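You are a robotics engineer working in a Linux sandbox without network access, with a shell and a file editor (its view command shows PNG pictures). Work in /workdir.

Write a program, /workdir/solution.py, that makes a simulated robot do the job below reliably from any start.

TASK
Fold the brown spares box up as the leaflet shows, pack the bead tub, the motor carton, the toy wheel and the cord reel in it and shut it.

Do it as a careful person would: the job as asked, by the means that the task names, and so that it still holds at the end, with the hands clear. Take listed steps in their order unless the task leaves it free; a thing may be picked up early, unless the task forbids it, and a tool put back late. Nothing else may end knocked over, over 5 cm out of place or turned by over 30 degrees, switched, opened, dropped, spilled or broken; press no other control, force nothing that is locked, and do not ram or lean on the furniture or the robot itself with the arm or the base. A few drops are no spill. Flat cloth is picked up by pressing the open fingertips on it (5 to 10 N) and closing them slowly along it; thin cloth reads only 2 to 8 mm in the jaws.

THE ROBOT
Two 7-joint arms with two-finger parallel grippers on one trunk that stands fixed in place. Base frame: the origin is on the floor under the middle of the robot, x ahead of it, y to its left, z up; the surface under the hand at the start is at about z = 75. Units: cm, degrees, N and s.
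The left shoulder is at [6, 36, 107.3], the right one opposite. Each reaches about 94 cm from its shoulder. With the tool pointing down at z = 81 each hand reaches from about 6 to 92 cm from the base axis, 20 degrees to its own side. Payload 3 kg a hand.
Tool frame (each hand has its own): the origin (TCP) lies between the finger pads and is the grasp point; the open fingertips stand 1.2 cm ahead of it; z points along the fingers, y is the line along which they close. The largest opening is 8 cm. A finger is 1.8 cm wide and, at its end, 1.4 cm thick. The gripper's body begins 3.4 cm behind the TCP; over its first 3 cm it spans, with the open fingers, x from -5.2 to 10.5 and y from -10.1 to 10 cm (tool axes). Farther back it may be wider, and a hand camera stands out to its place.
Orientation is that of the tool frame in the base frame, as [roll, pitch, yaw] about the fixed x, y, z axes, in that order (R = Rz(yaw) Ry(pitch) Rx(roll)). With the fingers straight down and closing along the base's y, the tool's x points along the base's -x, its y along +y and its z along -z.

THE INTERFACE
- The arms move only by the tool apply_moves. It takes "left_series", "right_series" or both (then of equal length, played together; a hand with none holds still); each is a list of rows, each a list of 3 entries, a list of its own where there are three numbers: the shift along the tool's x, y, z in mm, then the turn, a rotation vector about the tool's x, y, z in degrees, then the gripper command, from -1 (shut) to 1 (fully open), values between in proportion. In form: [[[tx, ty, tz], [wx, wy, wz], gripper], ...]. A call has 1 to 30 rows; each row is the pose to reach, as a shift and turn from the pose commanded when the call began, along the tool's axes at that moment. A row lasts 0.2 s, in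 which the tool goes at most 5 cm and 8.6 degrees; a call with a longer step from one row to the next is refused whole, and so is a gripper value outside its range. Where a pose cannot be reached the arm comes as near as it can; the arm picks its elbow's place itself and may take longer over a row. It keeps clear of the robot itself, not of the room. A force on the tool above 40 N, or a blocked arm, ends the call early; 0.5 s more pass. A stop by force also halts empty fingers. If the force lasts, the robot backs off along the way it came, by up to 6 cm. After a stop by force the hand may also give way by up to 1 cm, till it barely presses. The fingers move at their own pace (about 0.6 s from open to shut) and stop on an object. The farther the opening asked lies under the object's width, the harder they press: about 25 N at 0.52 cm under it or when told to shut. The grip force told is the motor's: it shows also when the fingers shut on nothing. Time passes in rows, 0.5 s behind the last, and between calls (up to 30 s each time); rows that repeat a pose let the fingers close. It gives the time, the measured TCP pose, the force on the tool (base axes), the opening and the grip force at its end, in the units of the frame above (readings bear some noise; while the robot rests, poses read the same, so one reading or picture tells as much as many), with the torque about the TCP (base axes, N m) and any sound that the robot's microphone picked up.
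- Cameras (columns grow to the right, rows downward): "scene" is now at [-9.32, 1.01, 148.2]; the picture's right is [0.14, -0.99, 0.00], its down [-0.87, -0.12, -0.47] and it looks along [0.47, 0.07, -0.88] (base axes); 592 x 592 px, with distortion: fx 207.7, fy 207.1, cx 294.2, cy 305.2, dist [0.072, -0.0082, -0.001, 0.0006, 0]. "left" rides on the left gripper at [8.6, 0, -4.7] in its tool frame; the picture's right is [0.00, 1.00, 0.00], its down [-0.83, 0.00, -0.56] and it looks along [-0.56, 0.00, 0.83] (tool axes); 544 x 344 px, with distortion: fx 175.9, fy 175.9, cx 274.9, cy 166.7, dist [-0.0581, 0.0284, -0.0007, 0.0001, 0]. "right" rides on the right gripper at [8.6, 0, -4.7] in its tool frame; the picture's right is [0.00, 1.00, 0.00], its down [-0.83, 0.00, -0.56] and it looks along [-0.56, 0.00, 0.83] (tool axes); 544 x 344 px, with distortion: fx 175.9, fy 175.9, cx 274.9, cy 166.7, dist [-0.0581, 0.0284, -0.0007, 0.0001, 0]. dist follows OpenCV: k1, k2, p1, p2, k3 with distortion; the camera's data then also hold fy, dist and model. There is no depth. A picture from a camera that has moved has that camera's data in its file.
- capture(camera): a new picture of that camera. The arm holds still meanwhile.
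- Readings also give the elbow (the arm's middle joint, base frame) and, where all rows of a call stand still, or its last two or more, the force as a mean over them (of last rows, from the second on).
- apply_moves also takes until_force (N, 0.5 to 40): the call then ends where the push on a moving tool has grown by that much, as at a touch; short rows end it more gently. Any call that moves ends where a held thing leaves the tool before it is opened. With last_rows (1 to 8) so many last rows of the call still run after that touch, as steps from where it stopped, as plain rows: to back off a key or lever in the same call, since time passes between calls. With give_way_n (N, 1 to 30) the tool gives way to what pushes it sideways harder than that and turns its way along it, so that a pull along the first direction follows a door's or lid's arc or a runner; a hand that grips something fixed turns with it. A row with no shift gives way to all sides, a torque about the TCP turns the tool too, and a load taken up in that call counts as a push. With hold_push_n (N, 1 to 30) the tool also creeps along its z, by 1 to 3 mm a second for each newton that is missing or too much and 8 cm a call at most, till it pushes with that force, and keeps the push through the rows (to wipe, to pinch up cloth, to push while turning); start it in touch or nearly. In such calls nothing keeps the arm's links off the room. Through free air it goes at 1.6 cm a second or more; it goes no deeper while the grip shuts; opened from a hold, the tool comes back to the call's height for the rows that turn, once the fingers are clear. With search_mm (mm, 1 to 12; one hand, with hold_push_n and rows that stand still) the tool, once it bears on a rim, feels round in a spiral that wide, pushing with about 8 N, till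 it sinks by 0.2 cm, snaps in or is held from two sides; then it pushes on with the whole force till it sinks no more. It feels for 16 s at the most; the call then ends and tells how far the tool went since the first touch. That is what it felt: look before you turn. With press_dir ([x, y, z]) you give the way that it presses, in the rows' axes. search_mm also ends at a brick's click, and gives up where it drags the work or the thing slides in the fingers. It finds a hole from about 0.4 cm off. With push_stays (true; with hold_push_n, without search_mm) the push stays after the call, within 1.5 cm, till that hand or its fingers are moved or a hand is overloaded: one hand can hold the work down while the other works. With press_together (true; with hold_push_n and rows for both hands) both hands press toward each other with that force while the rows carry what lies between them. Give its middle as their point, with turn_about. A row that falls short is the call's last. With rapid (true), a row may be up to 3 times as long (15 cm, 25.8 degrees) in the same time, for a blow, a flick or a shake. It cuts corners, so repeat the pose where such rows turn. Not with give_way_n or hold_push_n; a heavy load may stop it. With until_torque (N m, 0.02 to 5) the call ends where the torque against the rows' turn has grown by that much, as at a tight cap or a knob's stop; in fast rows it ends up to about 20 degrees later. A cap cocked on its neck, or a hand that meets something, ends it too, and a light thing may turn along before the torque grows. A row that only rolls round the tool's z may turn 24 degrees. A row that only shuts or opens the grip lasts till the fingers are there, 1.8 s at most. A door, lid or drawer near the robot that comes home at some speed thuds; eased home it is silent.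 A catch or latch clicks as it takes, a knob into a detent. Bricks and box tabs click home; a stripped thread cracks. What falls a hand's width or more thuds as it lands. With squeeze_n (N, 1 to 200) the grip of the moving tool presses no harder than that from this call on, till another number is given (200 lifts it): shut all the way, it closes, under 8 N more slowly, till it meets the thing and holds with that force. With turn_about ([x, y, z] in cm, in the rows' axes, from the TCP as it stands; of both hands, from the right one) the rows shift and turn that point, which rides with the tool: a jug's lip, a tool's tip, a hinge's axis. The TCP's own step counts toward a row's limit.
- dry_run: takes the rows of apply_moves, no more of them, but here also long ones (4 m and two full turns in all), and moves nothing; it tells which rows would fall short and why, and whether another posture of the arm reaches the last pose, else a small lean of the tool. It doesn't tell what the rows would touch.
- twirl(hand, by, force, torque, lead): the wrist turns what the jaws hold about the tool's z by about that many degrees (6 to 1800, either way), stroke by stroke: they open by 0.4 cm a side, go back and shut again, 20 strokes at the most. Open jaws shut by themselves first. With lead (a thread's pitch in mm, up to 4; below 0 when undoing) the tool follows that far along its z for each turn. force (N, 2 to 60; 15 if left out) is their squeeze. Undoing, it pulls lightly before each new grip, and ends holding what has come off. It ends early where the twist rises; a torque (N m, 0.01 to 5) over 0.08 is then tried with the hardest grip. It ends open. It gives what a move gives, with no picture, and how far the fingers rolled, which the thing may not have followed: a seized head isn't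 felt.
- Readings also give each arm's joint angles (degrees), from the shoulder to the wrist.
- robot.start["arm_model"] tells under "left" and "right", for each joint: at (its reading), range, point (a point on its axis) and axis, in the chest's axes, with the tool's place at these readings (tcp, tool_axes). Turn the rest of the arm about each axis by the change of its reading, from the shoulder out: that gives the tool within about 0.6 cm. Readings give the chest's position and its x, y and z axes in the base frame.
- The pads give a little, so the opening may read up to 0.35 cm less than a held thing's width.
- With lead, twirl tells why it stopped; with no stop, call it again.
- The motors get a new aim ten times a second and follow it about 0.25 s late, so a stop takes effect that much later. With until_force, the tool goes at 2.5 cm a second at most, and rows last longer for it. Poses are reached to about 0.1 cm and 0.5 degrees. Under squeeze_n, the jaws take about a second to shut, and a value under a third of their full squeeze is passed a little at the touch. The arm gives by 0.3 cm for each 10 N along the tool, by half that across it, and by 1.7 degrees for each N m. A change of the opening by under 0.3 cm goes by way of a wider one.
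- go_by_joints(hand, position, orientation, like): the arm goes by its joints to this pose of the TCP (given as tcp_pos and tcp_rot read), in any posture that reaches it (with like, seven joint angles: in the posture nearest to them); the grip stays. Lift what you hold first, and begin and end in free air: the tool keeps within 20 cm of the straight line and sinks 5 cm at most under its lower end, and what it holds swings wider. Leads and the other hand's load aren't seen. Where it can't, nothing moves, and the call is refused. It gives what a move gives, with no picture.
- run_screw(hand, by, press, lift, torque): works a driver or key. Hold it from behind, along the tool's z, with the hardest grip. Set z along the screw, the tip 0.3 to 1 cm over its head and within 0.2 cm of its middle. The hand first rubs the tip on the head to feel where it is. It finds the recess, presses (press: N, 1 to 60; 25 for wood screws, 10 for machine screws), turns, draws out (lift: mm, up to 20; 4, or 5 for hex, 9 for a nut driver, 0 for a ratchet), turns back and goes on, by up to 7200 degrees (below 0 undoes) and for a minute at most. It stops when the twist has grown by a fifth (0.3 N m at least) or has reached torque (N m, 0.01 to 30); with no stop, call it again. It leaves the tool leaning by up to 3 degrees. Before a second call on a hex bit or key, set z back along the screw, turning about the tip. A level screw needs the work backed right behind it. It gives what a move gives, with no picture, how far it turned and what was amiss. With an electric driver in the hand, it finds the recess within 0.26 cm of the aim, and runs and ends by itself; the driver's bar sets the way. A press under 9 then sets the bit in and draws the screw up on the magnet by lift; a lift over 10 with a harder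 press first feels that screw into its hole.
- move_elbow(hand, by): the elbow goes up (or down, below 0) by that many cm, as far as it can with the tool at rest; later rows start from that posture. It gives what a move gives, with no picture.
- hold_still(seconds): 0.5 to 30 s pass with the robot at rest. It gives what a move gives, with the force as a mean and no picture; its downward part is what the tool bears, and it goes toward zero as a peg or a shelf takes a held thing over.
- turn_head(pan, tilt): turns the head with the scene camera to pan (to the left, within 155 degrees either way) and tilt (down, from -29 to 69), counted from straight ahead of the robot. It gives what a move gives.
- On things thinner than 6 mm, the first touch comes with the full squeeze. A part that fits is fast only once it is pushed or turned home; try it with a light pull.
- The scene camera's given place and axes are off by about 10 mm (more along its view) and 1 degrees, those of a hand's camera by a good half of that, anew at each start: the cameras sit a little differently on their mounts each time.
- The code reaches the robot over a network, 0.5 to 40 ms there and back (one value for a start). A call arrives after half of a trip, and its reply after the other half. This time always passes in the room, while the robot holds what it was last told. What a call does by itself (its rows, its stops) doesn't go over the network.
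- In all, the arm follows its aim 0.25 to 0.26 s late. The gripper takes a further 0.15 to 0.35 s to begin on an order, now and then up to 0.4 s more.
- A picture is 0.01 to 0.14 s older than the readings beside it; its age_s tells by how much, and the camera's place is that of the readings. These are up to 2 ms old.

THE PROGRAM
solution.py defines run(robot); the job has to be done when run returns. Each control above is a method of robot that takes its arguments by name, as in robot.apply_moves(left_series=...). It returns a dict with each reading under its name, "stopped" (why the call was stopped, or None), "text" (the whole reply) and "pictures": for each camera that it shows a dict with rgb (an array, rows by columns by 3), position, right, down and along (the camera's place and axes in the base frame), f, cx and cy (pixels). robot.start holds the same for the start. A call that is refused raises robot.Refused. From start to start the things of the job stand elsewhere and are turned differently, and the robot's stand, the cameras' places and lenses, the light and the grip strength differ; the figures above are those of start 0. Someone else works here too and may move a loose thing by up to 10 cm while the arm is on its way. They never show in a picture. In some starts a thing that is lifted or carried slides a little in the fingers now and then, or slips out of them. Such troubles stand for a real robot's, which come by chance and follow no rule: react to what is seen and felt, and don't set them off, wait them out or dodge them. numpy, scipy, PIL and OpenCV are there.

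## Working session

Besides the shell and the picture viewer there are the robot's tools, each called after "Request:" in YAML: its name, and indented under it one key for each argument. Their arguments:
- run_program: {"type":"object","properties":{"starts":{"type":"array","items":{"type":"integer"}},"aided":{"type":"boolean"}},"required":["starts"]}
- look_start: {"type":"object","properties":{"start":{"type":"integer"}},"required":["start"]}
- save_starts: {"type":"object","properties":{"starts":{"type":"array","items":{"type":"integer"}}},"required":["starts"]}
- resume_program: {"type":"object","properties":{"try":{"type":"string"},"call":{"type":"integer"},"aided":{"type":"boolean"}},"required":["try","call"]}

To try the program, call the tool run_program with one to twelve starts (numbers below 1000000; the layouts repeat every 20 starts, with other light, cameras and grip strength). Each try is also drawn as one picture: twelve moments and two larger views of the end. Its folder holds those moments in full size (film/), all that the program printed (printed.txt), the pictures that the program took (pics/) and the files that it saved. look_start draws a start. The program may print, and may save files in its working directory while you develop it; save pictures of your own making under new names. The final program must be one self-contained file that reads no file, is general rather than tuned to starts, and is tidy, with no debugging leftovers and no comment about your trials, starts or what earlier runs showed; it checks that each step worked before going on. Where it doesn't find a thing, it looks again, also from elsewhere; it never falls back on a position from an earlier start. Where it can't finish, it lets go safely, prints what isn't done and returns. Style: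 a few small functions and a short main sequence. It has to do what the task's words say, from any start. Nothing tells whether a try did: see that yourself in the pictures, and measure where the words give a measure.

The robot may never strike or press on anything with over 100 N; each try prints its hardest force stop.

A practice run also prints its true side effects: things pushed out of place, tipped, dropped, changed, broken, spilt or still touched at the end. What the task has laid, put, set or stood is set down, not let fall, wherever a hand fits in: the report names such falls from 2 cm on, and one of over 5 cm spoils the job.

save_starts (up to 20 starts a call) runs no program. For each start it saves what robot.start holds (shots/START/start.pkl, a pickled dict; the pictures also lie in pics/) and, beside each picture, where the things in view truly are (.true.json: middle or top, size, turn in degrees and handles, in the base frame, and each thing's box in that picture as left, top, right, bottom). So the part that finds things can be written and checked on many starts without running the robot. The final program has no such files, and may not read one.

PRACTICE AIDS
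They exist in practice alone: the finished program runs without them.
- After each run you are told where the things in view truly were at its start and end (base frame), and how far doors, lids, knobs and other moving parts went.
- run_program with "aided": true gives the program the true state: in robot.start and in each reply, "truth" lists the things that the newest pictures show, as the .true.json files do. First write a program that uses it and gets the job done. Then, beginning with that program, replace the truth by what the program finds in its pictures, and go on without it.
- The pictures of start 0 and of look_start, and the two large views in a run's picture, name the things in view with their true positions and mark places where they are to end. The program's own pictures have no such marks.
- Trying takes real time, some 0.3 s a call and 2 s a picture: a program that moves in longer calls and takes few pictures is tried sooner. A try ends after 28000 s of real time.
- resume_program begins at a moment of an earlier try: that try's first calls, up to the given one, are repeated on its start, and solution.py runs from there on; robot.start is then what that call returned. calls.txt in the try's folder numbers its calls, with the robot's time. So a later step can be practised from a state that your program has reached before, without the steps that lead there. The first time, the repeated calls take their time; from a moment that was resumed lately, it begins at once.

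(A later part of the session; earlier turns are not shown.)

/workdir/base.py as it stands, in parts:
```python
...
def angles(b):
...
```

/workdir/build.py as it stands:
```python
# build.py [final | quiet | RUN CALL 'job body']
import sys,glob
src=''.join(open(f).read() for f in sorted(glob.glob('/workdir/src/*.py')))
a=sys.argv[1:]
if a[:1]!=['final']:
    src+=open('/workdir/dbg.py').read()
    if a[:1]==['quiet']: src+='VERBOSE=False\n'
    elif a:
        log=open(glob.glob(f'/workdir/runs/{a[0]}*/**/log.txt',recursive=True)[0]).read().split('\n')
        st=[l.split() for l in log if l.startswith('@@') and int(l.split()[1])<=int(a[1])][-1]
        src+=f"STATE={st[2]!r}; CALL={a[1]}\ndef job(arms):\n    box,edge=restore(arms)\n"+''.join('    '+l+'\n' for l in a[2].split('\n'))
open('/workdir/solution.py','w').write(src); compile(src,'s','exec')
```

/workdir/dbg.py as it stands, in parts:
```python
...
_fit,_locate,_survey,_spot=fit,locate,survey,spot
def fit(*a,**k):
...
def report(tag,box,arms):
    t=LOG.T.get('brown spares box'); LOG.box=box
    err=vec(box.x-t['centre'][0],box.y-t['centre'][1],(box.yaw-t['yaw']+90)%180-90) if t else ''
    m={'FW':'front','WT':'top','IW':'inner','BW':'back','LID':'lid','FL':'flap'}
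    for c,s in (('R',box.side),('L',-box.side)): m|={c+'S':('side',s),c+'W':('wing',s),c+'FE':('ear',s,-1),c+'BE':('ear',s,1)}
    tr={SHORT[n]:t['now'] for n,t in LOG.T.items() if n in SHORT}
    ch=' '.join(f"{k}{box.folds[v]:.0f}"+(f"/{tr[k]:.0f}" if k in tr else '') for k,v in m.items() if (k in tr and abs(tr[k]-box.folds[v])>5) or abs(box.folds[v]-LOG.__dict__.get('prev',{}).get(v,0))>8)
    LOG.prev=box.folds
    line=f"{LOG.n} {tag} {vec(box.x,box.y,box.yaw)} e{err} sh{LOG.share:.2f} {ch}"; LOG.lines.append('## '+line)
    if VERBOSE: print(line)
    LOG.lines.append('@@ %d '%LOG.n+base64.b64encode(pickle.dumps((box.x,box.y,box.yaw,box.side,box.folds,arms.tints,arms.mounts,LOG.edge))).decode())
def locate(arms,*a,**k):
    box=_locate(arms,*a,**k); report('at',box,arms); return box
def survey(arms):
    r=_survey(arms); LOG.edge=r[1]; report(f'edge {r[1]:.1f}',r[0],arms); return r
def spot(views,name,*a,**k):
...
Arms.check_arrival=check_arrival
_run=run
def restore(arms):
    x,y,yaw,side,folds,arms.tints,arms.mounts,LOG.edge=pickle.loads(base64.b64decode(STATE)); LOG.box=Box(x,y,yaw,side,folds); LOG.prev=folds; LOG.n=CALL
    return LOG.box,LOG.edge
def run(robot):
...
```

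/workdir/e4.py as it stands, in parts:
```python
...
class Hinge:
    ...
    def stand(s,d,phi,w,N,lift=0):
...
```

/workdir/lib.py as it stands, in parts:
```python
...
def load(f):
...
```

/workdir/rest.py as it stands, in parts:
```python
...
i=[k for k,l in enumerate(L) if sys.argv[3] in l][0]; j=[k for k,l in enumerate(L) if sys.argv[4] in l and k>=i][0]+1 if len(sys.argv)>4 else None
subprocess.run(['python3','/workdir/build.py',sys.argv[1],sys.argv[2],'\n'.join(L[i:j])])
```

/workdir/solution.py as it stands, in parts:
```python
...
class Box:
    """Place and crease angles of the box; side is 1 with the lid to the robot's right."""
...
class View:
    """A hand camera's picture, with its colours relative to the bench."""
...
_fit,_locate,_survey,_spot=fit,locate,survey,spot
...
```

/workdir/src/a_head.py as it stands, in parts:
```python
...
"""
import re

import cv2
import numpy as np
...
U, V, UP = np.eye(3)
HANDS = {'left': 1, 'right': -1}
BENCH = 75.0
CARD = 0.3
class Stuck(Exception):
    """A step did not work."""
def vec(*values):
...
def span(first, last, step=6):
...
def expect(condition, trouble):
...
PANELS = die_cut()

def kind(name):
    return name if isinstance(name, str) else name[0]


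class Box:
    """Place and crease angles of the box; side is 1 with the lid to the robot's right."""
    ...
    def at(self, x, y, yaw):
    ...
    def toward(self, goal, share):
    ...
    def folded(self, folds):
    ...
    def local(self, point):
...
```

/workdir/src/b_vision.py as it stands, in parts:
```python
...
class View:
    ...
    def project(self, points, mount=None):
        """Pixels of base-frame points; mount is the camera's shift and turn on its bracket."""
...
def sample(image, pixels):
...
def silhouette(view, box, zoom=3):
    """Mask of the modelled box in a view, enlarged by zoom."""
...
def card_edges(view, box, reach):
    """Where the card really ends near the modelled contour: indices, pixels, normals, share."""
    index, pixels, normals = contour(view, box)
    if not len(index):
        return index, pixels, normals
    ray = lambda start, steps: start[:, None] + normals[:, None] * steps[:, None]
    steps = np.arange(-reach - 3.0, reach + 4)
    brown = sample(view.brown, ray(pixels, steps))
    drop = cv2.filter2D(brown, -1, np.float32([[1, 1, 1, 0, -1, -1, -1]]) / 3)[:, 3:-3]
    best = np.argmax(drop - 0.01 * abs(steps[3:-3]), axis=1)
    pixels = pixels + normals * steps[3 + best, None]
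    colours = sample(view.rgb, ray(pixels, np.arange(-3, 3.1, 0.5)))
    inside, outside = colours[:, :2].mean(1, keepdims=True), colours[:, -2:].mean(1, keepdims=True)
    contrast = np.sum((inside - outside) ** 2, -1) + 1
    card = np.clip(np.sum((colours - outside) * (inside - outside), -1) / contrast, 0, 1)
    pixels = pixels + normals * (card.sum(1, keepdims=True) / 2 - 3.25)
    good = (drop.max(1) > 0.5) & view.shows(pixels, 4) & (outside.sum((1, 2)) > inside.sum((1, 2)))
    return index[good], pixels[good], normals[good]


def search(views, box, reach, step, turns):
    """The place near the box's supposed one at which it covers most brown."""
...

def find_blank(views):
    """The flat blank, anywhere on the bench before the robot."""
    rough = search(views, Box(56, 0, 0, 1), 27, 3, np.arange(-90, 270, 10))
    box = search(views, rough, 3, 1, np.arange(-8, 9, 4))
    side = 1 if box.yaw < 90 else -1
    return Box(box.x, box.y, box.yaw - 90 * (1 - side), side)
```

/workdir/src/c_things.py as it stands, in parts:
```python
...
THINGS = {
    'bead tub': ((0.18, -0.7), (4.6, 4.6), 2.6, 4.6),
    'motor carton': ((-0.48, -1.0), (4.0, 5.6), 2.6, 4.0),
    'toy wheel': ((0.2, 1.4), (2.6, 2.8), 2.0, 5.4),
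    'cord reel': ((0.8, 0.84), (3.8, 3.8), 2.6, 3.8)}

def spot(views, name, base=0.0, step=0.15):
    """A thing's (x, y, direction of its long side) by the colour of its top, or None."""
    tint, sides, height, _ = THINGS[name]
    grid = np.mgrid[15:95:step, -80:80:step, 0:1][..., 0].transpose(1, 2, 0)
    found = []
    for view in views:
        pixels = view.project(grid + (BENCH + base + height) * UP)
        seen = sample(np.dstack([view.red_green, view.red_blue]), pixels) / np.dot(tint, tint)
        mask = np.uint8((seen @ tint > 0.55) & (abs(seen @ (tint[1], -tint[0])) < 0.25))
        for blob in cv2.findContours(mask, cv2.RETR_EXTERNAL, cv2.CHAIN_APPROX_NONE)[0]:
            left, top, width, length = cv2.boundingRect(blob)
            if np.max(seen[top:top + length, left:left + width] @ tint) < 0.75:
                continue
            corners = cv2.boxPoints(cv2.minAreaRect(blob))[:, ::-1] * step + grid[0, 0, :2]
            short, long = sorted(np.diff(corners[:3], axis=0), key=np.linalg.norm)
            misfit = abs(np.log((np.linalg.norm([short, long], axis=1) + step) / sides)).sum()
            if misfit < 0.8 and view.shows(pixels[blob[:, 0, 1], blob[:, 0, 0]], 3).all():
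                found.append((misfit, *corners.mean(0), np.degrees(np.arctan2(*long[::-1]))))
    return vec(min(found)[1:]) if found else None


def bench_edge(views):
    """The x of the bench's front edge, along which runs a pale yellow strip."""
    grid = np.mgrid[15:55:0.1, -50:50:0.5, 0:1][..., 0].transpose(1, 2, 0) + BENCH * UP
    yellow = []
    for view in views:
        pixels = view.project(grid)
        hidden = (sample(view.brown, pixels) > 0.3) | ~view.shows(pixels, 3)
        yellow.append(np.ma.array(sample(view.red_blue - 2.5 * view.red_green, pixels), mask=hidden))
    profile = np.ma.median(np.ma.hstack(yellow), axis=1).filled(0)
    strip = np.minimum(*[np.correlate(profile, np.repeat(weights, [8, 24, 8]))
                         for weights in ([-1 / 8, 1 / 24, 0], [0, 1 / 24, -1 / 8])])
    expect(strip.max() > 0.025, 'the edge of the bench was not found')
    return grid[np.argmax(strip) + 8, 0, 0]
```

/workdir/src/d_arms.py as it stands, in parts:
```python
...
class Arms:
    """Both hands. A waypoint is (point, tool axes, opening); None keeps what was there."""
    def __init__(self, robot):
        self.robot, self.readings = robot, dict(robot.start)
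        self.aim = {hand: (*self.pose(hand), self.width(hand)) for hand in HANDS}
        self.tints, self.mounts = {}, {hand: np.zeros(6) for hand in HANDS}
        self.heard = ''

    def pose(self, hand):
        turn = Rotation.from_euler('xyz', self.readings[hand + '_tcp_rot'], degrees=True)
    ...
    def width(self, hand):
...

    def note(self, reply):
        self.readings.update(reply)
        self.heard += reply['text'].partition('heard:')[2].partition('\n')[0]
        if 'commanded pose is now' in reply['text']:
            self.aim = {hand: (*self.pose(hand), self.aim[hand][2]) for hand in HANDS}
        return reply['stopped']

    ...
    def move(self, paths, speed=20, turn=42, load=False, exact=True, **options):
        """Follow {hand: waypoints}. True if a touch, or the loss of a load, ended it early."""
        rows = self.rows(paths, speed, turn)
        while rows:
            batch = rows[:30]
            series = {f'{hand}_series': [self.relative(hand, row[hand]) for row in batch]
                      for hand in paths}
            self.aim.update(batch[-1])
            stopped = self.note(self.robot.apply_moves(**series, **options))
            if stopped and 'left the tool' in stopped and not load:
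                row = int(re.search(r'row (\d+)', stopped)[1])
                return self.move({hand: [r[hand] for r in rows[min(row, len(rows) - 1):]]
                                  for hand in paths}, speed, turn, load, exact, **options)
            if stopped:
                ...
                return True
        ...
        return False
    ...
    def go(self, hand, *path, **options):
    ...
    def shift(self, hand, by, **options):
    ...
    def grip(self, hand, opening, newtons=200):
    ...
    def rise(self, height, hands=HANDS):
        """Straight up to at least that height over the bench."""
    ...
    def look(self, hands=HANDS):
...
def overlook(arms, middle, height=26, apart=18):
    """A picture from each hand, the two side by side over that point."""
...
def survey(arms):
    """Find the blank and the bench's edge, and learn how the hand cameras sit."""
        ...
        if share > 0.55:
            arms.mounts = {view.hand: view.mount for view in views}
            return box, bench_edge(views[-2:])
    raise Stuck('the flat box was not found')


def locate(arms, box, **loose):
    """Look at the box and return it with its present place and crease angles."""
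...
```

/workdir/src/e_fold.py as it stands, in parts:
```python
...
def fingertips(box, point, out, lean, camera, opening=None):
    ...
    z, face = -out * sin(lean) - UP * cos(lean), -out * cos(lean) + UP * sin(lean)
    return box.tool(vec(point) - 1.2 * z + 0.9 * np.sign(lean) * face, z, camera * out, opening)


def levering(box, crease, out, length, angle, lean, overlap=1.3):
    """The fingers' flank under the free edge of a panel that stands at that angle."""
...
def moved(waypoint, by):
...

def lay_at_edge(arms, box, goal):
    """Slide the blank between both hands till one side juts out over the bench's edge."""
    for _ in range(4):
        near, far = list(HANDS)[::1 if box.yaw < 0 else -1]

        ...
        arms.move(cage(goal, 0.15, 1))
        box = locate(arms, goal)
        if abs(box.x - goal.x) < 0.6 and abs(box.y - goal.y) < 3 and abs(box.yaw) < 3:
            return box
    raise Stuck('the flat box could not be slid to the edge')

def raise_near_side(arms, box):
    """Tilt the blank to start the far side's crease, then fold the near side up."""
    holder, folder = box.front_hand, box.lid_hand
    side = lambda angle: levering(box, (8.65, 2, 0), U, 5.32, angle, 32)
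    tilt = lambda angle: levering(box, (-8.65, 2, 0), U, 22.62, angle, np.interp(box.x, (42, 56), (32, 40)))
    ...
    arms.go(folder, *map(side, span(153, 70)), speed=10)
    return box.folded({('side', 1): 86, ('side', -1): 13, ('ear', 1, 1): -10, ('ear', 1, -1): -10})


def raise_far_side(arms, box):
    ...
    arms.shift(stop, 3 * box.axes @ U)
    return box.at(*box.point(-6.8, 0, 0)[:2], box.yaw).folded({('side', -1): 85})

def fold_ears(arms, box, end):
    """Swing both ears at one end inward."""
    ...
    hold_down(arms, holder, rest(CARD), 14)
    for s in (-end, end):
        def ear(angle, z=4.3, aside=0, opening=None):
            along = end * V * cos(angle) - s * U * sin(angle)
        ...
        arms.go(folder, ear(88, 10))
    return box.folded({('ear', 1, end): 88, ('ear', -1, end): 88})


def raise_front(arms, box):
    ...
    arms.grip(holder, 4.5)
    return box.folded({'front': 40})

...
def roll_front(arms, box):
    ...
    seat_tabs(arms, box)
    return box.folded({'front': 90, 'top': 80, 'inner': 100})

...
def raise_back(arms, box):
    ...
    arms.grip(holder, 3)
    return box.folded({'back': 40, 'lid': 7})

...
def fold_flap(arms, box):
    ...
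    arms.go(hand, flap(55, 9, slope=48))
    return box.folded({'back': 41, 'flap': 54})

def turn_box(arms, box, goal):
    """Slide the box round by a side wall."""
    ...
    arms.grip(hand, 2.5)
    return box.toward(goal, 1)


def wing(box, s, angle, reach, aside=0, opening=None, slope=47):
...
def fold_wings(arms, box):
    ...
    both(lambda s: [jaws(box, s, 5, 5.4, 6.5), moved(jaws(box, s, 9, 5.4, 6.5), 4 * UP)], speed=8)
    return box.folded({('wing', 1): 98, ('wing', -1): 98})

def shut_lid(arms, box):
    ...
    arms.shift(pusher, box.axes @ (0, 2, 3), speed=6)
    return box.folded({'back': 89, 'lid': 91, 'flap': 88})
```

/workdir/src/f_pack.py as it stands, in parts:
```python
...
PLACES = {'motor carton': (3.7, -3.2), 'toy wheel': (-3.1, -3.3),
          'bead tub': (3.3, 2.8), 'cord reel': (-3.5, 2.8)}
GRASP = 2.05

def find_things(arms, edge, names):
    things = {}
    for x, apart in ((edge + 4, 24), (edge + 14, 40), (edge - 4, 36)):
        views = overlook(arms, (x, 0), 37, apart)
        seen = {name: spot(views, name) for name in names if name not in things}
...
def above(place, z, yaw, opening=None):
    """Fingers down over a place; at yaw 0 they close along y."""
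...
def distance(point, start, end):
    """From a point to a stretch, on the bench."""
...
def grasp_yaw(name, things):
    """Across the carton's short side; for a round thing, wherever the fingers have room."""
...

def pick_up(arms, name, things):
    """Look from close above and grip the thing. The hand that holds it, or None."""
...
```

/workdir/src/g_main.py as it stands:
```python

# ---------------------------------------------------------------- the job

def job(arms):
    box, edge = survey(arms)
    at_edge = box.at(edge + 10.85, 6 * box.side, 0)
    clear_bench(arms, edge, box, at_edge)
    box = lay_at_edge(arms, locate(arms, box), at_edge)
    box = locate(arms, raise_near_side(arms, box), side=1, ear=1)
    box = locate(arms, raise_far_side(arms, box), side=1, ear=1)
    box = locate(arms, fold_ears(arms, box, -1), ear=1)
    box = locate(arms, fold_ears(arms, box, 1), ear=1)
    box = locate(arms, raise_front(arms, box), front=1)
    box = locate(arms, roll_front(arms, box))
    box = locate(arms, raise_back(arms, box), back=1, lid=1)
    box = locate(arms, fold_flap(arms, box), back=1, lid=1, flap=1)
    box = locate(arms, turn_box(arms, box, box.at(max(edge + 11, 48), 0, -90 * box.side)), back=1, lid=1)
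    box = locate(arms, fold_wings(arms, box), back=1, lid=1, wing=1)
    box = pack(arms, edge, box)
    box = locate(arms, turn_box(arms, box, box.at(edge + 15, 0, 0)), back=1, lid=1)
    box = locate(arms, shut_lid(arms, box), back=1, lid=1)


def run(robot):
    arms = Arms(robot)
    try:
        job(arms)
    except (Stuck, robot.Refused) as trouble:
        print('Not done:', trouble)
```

```bash
cd /workdir && cp -r src src_076 && python3 - <<'E'
import re
def sub(f,a,b,n=1):
    s=open(f).read(); assert s.count(a)>=1,(f,a); assert n==0 or s.count(a)==n,(f,a,s.count(a)); open(f,'w').write(s.replace(a,b))
A,B,C,D,E_,F,G=['src/'+n for n in 'a_head.py b_vision.py c_things.py d_arms.py e_fold.py f_pack.py g_main.py'.split()]
sub(A,'import re\n','import re\nfrom contextlib import suppress\n')
sub(A,'''def kind(name):
    return name if isinstance(name, str) else name[0]


''','')
sub(B,'''def find_blank(views):''','''def borne_out(views, box, name, former):
    """False if the pictures show that panel at its former angle rather than as the box has it."""
    votes = []
    for view in views:
        now, before = (silhouette(view, b, 1) for b in (box, box.folded({name: former})))
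        votes.extend(((view.brown > 0.5) == now)[now != before])
    return len(votes) < 150 or np.mean(votes) > 0.45


def find_blank(views):''')
sub(B,'indices, pixels, normals, share."""','indices, pixels, normals."""')
sub(C,'''def spot(views''','''def likeness(view, name, pixels):
    """How strongly the pixels have the colour of the thing's top: about 1, and 0 for other hues."""
    tint = THINGS[name][0]
    seen = sample(np.dstack([view.red_green, view.red_blue]), pixels) / np.dot(tint, tint)
    return seen @ tint * (abs(seen @ (tint[1], -tint[0])) < 0.25)


def spot(views''')
sub(C,'''    tint, sides, height, _ = THINGS[name]
''','''    _, sides, height, _ = THINGS[name]
''')
sub(C,'''        seen = sample(np.dstack([view.red_green, view.red_blue]), pixels) / np.dot(tint, tint)
        mask = np.uint8((seen @ tint > 0.55) & (abs(seen @ (tint[1], -tint[0])) < 0.25))
        for blob in cv2.findContours(mask, cv2.RETR_EXTERNAL, cv2.CHAIN_APPROX_NONE)[0]:
''','''        seen = likeness(view, name, pixels)
        for blob in cv2.findContours(np.uint8(seen > 0.55), cv2.RETR_LIST, cv2.CHAIN_APPROX_NONE)[0]:
''')
sub(C,"np.max(seen[top:top + length, left:left + width] @ tint) < 0.75","seen[top:top + length, left:left + width].max() < 0.75")
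sub(C,"cv2.RETR_LIST","cv2.RETR_EXTERNAL")
sub(D,'''        self.heard = ''

''','''        self.bench_edge, self.heard = None, ''

''')
sub(D,'''    def note(self, reply):
''','''    def note(self, reply, touching=()):
        """Take in a reply; after a stop the aims are where the hands stand."""
''')
sub(D,'''        if 'commanded pose is now' in reply['text']:
            self.aim = {hand: (*self.pose(hand), self.aim[hand][2]) for hand in HANDS}
''','''        if reply['stopped']:
            for hand in HANDS if 'measured one' in reply['text'] else touching:
                self.aim[hand] = *self.pose(hand), self.aim[hand][2]
''')
sub(D,"self.robot.apply_moves(**series, **options))","self.robot.apply_moves(**series, **options), paths)")
sub(D,'''            arms.mounts = {view.hand: view.mount for view in views}
            return box, bench_edge(views[-2:])''','''            arms.mounts = {view.hand: view.mount for view in views}
            arms.bench_edge = find_edge(views[-2:])
            return box''')
sub(C,'def bench_edge(views)','def find_edge(views)')
s=open(D).read(); s=s[:s.index('def locate(')]+'''def locate(arms, box, loose=()):
    """The box with its present place and crease angles, and the pictures that show it."""
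    doubts = {name: 12 if name in loose else 3 for name in PANELS if name != 'floor'}
    for height in (26, 34, 30):
        views = overlook(arms, box.point(0, 6, 0) - 2 * U, height)
        found, share = fit(views, box, doubts)
        if share < 0.6:
            rough = search(views, box, 12, 1, np.arange(-90, 91, 6))
            found, share = max((found, share), fit(views, rough, doubts), key=lambda f: f[1])
        if share > 0.4:
            return found, views
    raise Stuck('the box was not found again')


def let_go(arms):
    """Set down what a hand carries, open the fingers and draw both hands back and up."""
    for hand in HANDS:
        point, axes = arms.pose(hand)
        with suppress(Stuck):
            if arms.width(hand) > 2.5 and arms.readings[hand + '_gripper_force'] > 3:
                arms.go(hand, (vec(*point[:2], BENCH + 1.5), None, None), until_force=3)
        with suppress(Stuck):
            arms.grip(hand, min(arms.width(hand) + 2, 8))
            arms.shift(hand, -5 * axes[:, 2], speed=5)
    with suppress(Stuck):
        arms.rise(22)
'''; open(D,'w').write(s)

sub(E_,'''def lay_at_edge(arms, box, goal):
    """Slide the blank between both hands till one side juts out over the bench's edge."""
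    for _ in range(4):
''','''def at_edge(arms, box):
    """The place at which one side of the blank juts out over the bench's edge."""
    return box.at(arms.bench_edge + 10.85, 6 * box.side, 0)


def lay_at_edge(arms, box):
    """Slide the blank to the edge between both hands."""
    goal = at_edge(arms, box)
    for _ in range(5):
        if abs(box.x - goal.x) < 0.6 and abs(box.y - goal.y) < 3 and abs(box.yaw) < 3:
            return box
''')
sub(E_,'''        box = locate(arms, goal)
        if abs(box.x - goal.x) < 0.6 and abs(box.y - goal.y) < 3 and abs(box.yaw) < 3:
            return box
''','''        box, _ = locate(arms, goal)
''')
sub(E_,'''    holder, folder = box.front_hand, box.lid_hand
    side = lambda angle: levering(box, (8.65''','''    box = lay_at_edge(arms, box)
    holder, folder = box.front_hand, box.lid_hand
    side = lambda angle: levering(box, (8.65''')
sub(E_,"    return box.folded({('side', 1): 86, ('side', -1): 13, ('ear', 1, 1): -10, ('ear', 1, -1): -10})\n","    return box\n")
sub(E_,".folded({('side', -1): 85})","")
sub(E_,"    for s in (-end, end):\n","    for s in [s for s in (-end, end) if box.folds['ear', s, end] < 45]:\n")
sub(E_,"    return box.folded({('ear', 1, end): 88, ('ear', -1, end): 88})\n",'''

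def fold_front_ears(arms, box):
    fold_ears(arms, box, -1)


def fold_back_ears(arms, box):
    fold_ears(arms, box, 1)
''')
for t in ["{'front': 40}","{'front': 90, 'top': 80, 'inner': 100}","{'back': 40, 'lid': 7}","{'back': 41, 'flap': 54}","{('wing', 1): 98, ('wing', -1): 98}","{'back': 89, 'lid': 91, 'flap': 88}"]:
    sub(E_,f"    return box.folded({t})\n","")
sub(E_,'''    return box.toward(goal, 1)

''','''    return goal


def turn_lid_to_robot(arms, box):
    return turn_box(arms, box, box.at(max(arms.bench_edge + 11, 48), 0, -90 * box.side))


def turn_lid_aside(arms, box):
    return turn_box(arms, box, box.at(arms.bench_edge + 15, 0, 0))

''')

s=open(F).read()
s=s.replace("'bead tub': (3.3, 2.8), 'cord reel': (-3.5, 2.8)","'bead tub': (3.1, 2.8), 'cord reel': (-3.4, 2.8)")
s=s.replace('''def find_things(arms, edge, names):
    things = {}
    for x, apart in ((edge + 4, 24), (edge + 14, 40), (edge - 4, 36)):
        views = overlook(arms, (x, 0), 37, apart)''','''def find_things(arms, names):
    """{name: place} on the bench, looking from farther places for those not seen at once."""
    things = {}
    for ahead, apart in ((4, 24), (14, 40), (-4, 36), (6, 52)):
        views = overlook(arms, (arms.bench_edge + ahead, 0), 37, apart)''')
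s=s[:s.index('def pick_up(')]+'''def hover(arms, hand, name, things):
    """Close in from above, looking anew till the thing lies right under the open fingers."""
    arms.rise(16, [hand])
    arms.go(hand, above(things[name][:2] + (6, 0), 16, 0, 8))
    for looks in range(5):
        place = spot(arms.look([hand]), name)
        if place is None:
            return False
        error, things[name] = np.linalg.norm((place - things[name])[:2]), place
        yaw = grasp_yaw(name, things)
        arms.go(hand, above(place, 6.5, yaw, THINGS[name][3] + 2.2), speed=15)
        if looks and error < 0.8:
            return True
    return False


def holds(arms, hand, name):
    return -0.9 < arms.width(hand) - THINGS[name][3] < 0.4


def pick_up(arms, hand, name, things):
    """Grip the thing where it stands. False if it is not between the fingers."""
    if not hover(arms, hand, name, things):
        return False
    if not arms.go(hand, (vec(*things[name][:2], BENCH + GRASP), None, None), until_force=4):
        arms.grip(hand, 0)
        if holds(arms, hand, name):
            return True
    arms.grip(hand, THINGS[name][3] + 2.2)
    return False


def release(arms, hand, name):
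    """Open, wipe the fingers down past the thing, and look that it has not risen with them."""
    for _ in range(3):
        arms.grip(hand, THINGS[name][3] + 0.7)
        arms.go(hand, *[moved(arms.aim[hand], z * UP) for z in (-0.35, -0.35, 0)], speed=2)
        arms.shift(hand, 3 * UP, speed=6)
        view, = arms.look([hand])
        top = arms.pose(hand)[0] + (THINGS[name][2] - GRASP) * UP
        if likeness(view, name, view.project(top[None])) < 0.7:
            return arms.rise(9, [hand])
        arms.shift(hand, -3 * UP, speed=3)
    raise Stuck(f'the {name} clings to a finger')


def set_down(arms, hand, name, path):
    """Carry the thing along the path and lower it till it stands. False if it got away."""
    *way, last = path
    arms.go(hand, *way, moved(last, 1.2 * UP), speed=12, load=True)
    if not holds(arms, hand, name):
        arms.rise(9, [hand])
        return False
    arms.go(hand, moved(last, -0.2 * UP), speed=1.5, until_force=2.5)
    release(arms, hand, name)
    return True


def carrying_height(name, things, goal):
    clear = all(distance(things[other], things[name], goal) > 8.5 for other in things if other != name)
    return GRASP + (1.2 if clear else 3.4)


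def carry(arms, name, things, route):
    """Take a thing where route(hand) leads, with the hand on its side."""
    hand = 'left' if things[name][1] > 0 else 'right'
    return pick_up(arms, hand, name, things) and set_down(arms, hand, name, route(hand))


def clear_bench(arms, box):
    """Move the things aside where they lie in the way of the blank or of the folding hands."""
    swept = [box.toward(at_edge(arms, box), k) for k in span(0, 1, 0.1)]

    def in_the_way(place):
        places = [blank.local(vec(*place[:2], BENCH)) for blank in swept]
        return abs(place[1]) < 46 or any(abs(u) < 19 and -24 < v < 38 for u, v, _ in places)

    def route(hand):
        start, others = things[name], [things[other][:2] for other in things if other != name]
        free = [vec(arms.bench_edge + x, HANDS[hand] * y) for x in range(7, 32, 2) for y in (49, 53, 57)]
        free = [p for p in free if not in_the_way(p) and np.linalg.norm(p - others, axis=1).min() > 9]
        expect(free, f'there is no room to put the {name} aside')
        place = min(free, key=lambda p: np.linalg.norm(p - start[:2]) + abs(p[1]))
        z = carrying_height(name, things, place)
        return [(vec(*start[:2], BENCH + z), None, None), above(place, z, 0), above(place, GRASP, 0)]

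    for _ in range(10):
        things = find_things(arms, THINGS)
        todo = [name for name in things if in_the_way(things[name])]
        if not todo:
            return
        name = max(todo, key=lambda name: abs(things[name][1]))
        carry(arms, name, things, route)
    raise Stuck('the things could not be put aside')


def is_packed(views, box, name):
    place = spot(views, name, CARD)
    return place is not None and abs(box.local(vec(*place[:2], BENCH))).max() < 7


def pack(arms, box):
    """Lift each thing over a side wall onto its place, while the lid points at the robot."""
    def route(hand):
        (u, v), start, side = PLACES[name], things[name], HANDS[hand] * box.side
        over = lambda u, v, z: above(box.point(u, v, 0), GRASP + z, box.yaw + 90 * box.side)
        z = carrying_height(name, things, box.point(22 * side, -3, 0))
        return [(vec(*start[:2], BENCH + z), None, None), over(22 * side, -3, z - GRASP),
                over(18 * side, -3, 6.4), over(u, -3, 6.4), over(u, v, 6.4), over(u, v, CARD)]

    for _ in range(10):
        box, views = locate(arms, box)
        todo = [name for name in PLACES if not is_packed(views, box, name)]
        if not todo:
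            return box
        name, things = todo[0], find_things(arms, todo)
        carry(arms, name, things, route)
    raise Stuck('still outside: ' + ', '.join(todo))
'''
open(F,'w').write(s)
open(G,'w').write('''

# ---------------------------------------------------------------- the job

# Each step, the crease angles that it leaves once the card has sprung back, and their tolerance.
STEPS = [
    (clear_bench, {}, 0),
    (raise_near_side, {('side', 1): 86, ('side', -1): 13}, 8),
    (raise_far_side, {('side', -1): 85}, 10),
    (fold_front_ears, {('ear', 1, -1): 88, ('ear', -1, -1): 88}, 15),
    (fold_back_ears, {('ear', 1, 1): 88, ('ear', -1, 1): 88}, 15),
    (raise_front, {'front': 42}, 12),
    (roll_front, {'front': 90, 'top': 80, 'inner': 100}, 12),
    (raise_back, {'back': 41, 'lid': 7}, 10),
    (fold_flap, {'flap': 54}, 30),
    (turn_lid_to_robot, {}, 0),
    (fold_wings, {('wing', 1): 98, ('wing', -1): 98}, 12),
    (pack, {}, 0),
    (turn_lid_aside, {}, 0),
    (shut_lid, {'back': 88, 'lid': 91, 'flap': 88}, 6)]


def inspect(arms, box, folds):
    """The box as it is seen to be after a step that should have left these crease angles."""
    found, views = locate(arms, box.folded(folds), folds)
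    unmoved = {name: box.folds[name] for name in folds
               if not borne_out(views, found, name, box.folds[name])}
    return locate(arms, found.folded(unmoved), folds)[0] if unmoved else found


def perform(arms, box, step, folds, tolerance):
    """Do a step, look whether it took and repeat it if not. Returns the box as it then is."""
    for _ in range(3):
        trouble = None
        try:
            box = step(arms, box) or box
        except Stuck as stuck:
            trouble = stuck
            let_go(arms)
        box = inspect(arms, box, folds)
        if not trouble and all(abs(box.folds[name] - folds[name]) < tolerance for name in folds):
            return box
    raise trouble or Stuck('the card did not stay as it was folded')


def run(robot):
    arms, todo = Arms(robot), list(STEPS)
    try:
        box = survey(arms)
        while todo:
            box = perform(arms, box, *todo[0])
            todo.pop(0)
    except (Stuck, robot.Refused) as trouble:
        with suppress(robot.Refused):
            let_go(arms)
        names = [step.__name__.replace('_', ' ') for step, _, _ in todo]
        print(f'Stopped because {trouble}. Not done:', ', '.join(names))
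''')

# debug wrapper
s=open('dbg.py').read()
s=s.replace("arms.tints,arms.mounts,LOG.edge))).decode())","arms.tints,arms.mounts,arms.bench_edge))).decode())")
s=s.replace("box=_locate(arms,*a,**k); report('at',box,arms); return box","r=_locate(arms,*a,**k); report('at',r[0],arms); LOG.views=r[1]; return r")
s=s.replace("r=_survey(arms); LOG.edge=r[1]; report(f'edge {r[1]:.1f}',r[0],arms); return r","r=_survey(arms); report(f'edge {arms.bench_edge:.1f}',r,arms); return r")
s=s.replace("arms.tints,arms.mounts,LOG.edge=pickle","arms.tints,arms.mounts,arms.bench_edge=pickle").replace("return LOG.box,LOG.edge","return LOG.box")
s=s.replace("_run=run\n",'''def votes_of(views,box,name,former):
    votes=[]
    for view in views:
        now,before=(silhouette(view,b,1) for b in (box,box.folded({name:former})))
        votes.extend(((view.brown>0.5)==now)[now!=before])
    return f"{name}:{len(votes)}/{np.mean(votes) if votes else -1:.2f}".replace(' ','').replace("'",'')
_borne,_perform,_likeness=borne_out,perform,likeness
def borne_out(views,box,name,former):
    LOG.lines.append('## vote+ '+votes_of(views,box,name,former)); return _borne(views,box,name,former)
def perform(arms,box,step,folds,tol):
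    LOG.lines.append(f'## STEP {step.__name__} from {LOG.n}')
    if 'views' in LOG.__dict__:
        for name in folds: LOG.lines.append('## vote- '+votes_of(LOG.views,box.folded(folds),name,box.folds[name]))
    return _perform(arms,box,step,folds,tol)
def likeness(view,name,pixels):
    r=_likeness(view,name,pixels)
    if r.size==1: LOG.lines.append(f'## cling {name} {r[0]:.2f}')
    return r
_run=run
''')
open('dbg.py','w').write(s)
open('build.py','w').write('''# build.py [final | quiet | RUN CALL 'job body']
import sys,glob
src=''.join(open(f).read() for f in sorted(glob.glob('/workdir/src/*.py')))
a=sys.argv[1:]
if a[:1]!=['final']:
    src+=open('/workdir/dbg.py').read()
    if a[:1]==['quiet']: src+='VERBOSE=False\\n'
    elif a:
        log=open(glob.glob(f'/workdir/runs/{a[0]}*/**/log.txt',recursive=True)[0]).read().split('\\n')
        st=[l.split() for l in log if l.startswith('@@') and int(l.split()[1])<=int(a[1])][-1]
        src+=f"STATE={st[2]!r}; CALL={a[1]}\\n"
        if a[2].startswith('@'):   # @first_step[:last_step]
            f,_,t=a[2][1:].partition(':')
            src+=f"N=[s[0].__name__ for s in STEPS]; STEPS=STEPS[N.index({f!r}):{'N.index(%r)+1'%t if t else ''}]\\nsurvey=restore\\n"
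        else:
            src+="def _run(robot):\\n    arms=Arms(robot); box=restore(arms)\\n"+''.join('    '+l+'\\n' for l in a[2].split('\\n'))
open('/workdir/solution.py','w').write(src); compile(src,'s','exec')
''')
E
rm rest.py; python3 build.py quiet && python3 -c "import solution" && grep -n "kind(" src/*.py; grep -h "^## " runs/076_start34/log.txt | grep " at " | tail -8 | cut -c1-60
```

```text
## 261 at [ 48.1  -0.2 -89.9] e[ 0.1 -0.1  0.1] sh0.81 WT80/
## 291 at [ 48.6   0.  -89.6] e[ 0.2 -0.1  0.4] sh0.95 WT80/
## 313 at [ 48.7   0.3 -89.2] e[ 0.2 -0.1 -0.2] sh0.94 WT80/
## 329 at [ 48.7   0.1 -89.4] e[ 0.1 -0.1 -0.4] sh0.94 WT80/
## 345 at [ 48.7   0.1 -89.4] e[ 0.1 -0.2  0.6] sh0.94 WT80/
## 361 at [ 48.7   0.2 -89.5] e[ 0.1 -0.1  0.5] sh0.96 WT80/
## 373 at [50.3 -0.3 -0. ] e[ 0.  -0.1 -0. ] sh0.98 WT80/74
## 391 at [50.4 -0.4  0.2] e[ 0.1 -0.1  0.2] sh1.04 WT80/74 
```

```bash
cd /workdir && cat > t8.py <<'E'
import sys,glob,json,pickle,base64,os,numpy as np
from PIL import Image
import solution as S
for run in sys.argv[1:]:
    L=open(f'runs/{run}/log.txt').read().split('\n')
    caps=[int(l.split()[0]) for l in L if len(l.split())>2 and l.split()[2]=='cap']
    pics=[p for p in sorted(glob.glob(f'runs/{run}/pics/*.png')) if 'scene' not in p]
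    print(run,len(caps),len(pics))
    pics=pics[-len(caps):]
    sts=[(int(l.split()[1]),pickle.loads(base64.b64decode(l.split()[2]))) for l in L if l.startswith('@@')]
    for n,(x,y,yaw,side,folds,tints,mounts,edge) in sts:
        if folds['wing',1]<60 or abs(yaw)<45: continue
        box=S.Box(x,y,yaw,side,folds); views=[]
        for c in (n-1,n):
            p=pics[caps.index(c)]; j=json.load(open(p[:-4]+'.json')); hand='left' if 'left' in p else 'right'
            j['rgb']=np.array(Image.open(p).convert('RGB'))
            v=S.View(j,hand,tints[hand]); v.mount=mounts[hand]; views.append(v)
        out=[]
        for name in S.PLACES:
            r=[S._spot([v],name,S.CARD) for v in views]
            out.append(name.split()[1]+' '+' '.join('-' if q is None else str(np.round(box.local(S.vec(*q[:2],75))[:2],1)) for q in r))
        print(n,os.path.basename(p),' | '.join(out))
E
python3 t8.py 076_start21 076_start34 071_start20 070_start39 076_start38
```

```text
076_start21 54 56
288 332_right.png carton [46.5  5.1] - | wheel - [-47.   -4.7] | tub [46.8 -4.8] - | reel - [-47.7   4.8]
310 355_right.png carton [ 3.9 -2.6] [ 3.  -2.6] | wheel - [-47.4  -4.2] | tub [46.6 -5. ] - | reel - [-47.9   5.4]
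326 372_right.png carton [ 4.1 -2.5] [ 3.3 -2.7] | wheel [-2.8 -2.9] [-3.4 -3. ] | tub [46.7 -4.9] - | reel - [-47.8   5.4]
342 388_right.png carton [ 4.1 -2.4] [ 3.2 -2.6] | wheel [-2.9 -2.9] [-3.4 -3. ] | tub [3.5 3. ] [3. 3.] | reel - [-47.9   5.2]
358 405_right.png carton [ 4.1 -2.6] [ 3.3 -2.5] | wheel [-2.9 -2.9] [-3.5 -2.9] | tub [3.4 3. ] [3. 3.] | reel [-3.7  3.1] [-3.6  3. ]
076_start34 54 56
291 335_right.png carton [46.4 -5.2] - | wheel - [-47.2   7. ] | tub [46.8  4.5] - | reel - [-47.8 -14.8]
313 358_right.png carton [ 3.9 -2.6] [ 3.  -2.4] | wheel - [-47.4   7.4] | tub [46.4  3.8] - | reel - [-48.2 -14.3]
329 375_right.png carton [ 3.9 -2.7] [ 3.  -2.4] | wheel [-2.8 -3.1] [-3.4 -2.9] | tub [46.7  4. ] - | reel - [-48.  -14.5]
345 392_right.png carton [ 3.9 -2.6] [ 3.1 -2.5] | wheel [-2.8 -3.1] [-3.3 -3. ] | tub [18.3 10.1] [16.5  9.8] | reel - [-48.  -14.6]
361 408_right.png carton [ 3.9 -2.6] [ 3.1 -2.5] | wheel [-2.7 -3.1] [-3.4 -3. ] | tub [18.3 10.1] [16.3 10.1] | reel [-3.5  2.6] [-3.6  2.7]
071_start20 57 59
296 340_right.png carton [46.5  7.3] - | wheel - [-47.1  -7.3] | tub [46.6 -2.5] - | reel - [-47.2  12. ]
318 363_right.png carton [ 3.8 -2.5] [ 3.  -2.5] | wheel - [-47.4  -7. ] | tub [46.5 -2.4] - | reel - [-47.4  12.2]
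334 380_right.png carton [ 4.  -2.5] [ 3.3 -2.5] | wheel [-2.9 -2.8] [-3.5 -2.8] | tub [46.8 -2.1] - | reel - [-47.2  12.1]
350 396_right.png carton [ 4.  -2.5] [ 3.2 -2.5] | wheel [-2.9 -2.8] [-3.5 -2.8] | tub [3.2 2.8] [3.  2.9] | reel - [-47.1  12.1]
366 413_right.png carton [ 4.1 -2.5] [ 3.2 -2.5] | wheel [-2.9 -2.8] [-3.5 -2.9] | tub [3.2 2.9] [3.1 3. ] | reel [-3.7  2.7] [-3.6  2.7]
070_start39 20 21
282 331_right.png carton [46.5  0.9] - | wheel - [-46.9  -7.2] | tub [46.7 12. ] - | reel - [-47.2  12.2]
304 354_right.png carton [ 3.9 -2.5] [ 3.  -2.7] | wheel - [-47.3  -6.7] | tub [46.5 11.7] - | reel - [-47.4  12.7]
320 371_right.png carton [ 4.1 -2.5] [ 3.4 -2.6] | wheel [-2.8 -2.9] [-3.3 -2.9] | tub [46.6 11.9] - | reel - [-47.3  12.8]
336 387_right.png carton [ 4.1 -2.4] [ 3.4 -2.7] | wheel [-2.7 -2.9] [-3.3 -3. ] | tub [3.4 2.9] [2.7 3. ] | reel - [-47.2  12.8]
352 404_right.png carton [ 4.1 -2.5] [ 3.3 -2.6] | wheel [-2.8 -2.8] [-3.4 -2.9] | tub [3.4 3. ] [2.9 3. ] | reel [-3.5  2.8] [-3.5  2.7]
076_start38 44 46
280 324_right.png carton [46.8  1.2] - | wheel - [-47.4  -4.3] | tub [46.9 -7.6] - | reel - [-47.7   5.5]
302 347_right.png carton [ 3.9 -2.8] [ 2.9 -2.8] | wheel - [-47.8  -3.8] | tub [46.4 -8. ] - | reel - [-48.    5.9]
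318 364_right.png carton [ 4.2 -2.8] [ 3.3 -2.8] | wheel [-2.8 -3. ] [-3.5 -2.9] | tub [46.6 -7.8] - | reel - [-47.8   5.8]
```

```bash
cd /workdir && python3 - <<'E'
def sub(f,a,b):
    s=open(f).read(); assert s.count(a)==1,(f,a,s.count(a)); open(f,'w').write(s.replace(a,b))
F='src/f_pack.py'
sub(F,'''def is_packed(views, box, name):
    place = spot(views, name, CARD)
    return place is not None and abs(box.local(vec(*place[:2], BENCH))).max() < 7
''','''def in_tray(box, place):
    return place is not None and abs(box.local(vec(*place[:2], BENCH))).max() < 7.5
''')
sub(F,'''        todo = [name for name in PLACES if not is_packed(views, box, name)]
        if not todo:
            return box
        name, things = todo[0], find_things(arms, todo)
        carry(arms, name, things, route)
''','''        unseen = [name for name in PLACES if not in_tray(box, spot(views, name, CARD))]
        things = find_things(arms, unseen) if unseen else {}
        todo = [name for name in unseen if not in_tray(box, things[name])]
        if not todo:
            return box
        name = todo[0]
        carry(arms, name, things, route)
''')
E
python3 build.py quiet
```

```text
(no output)
```

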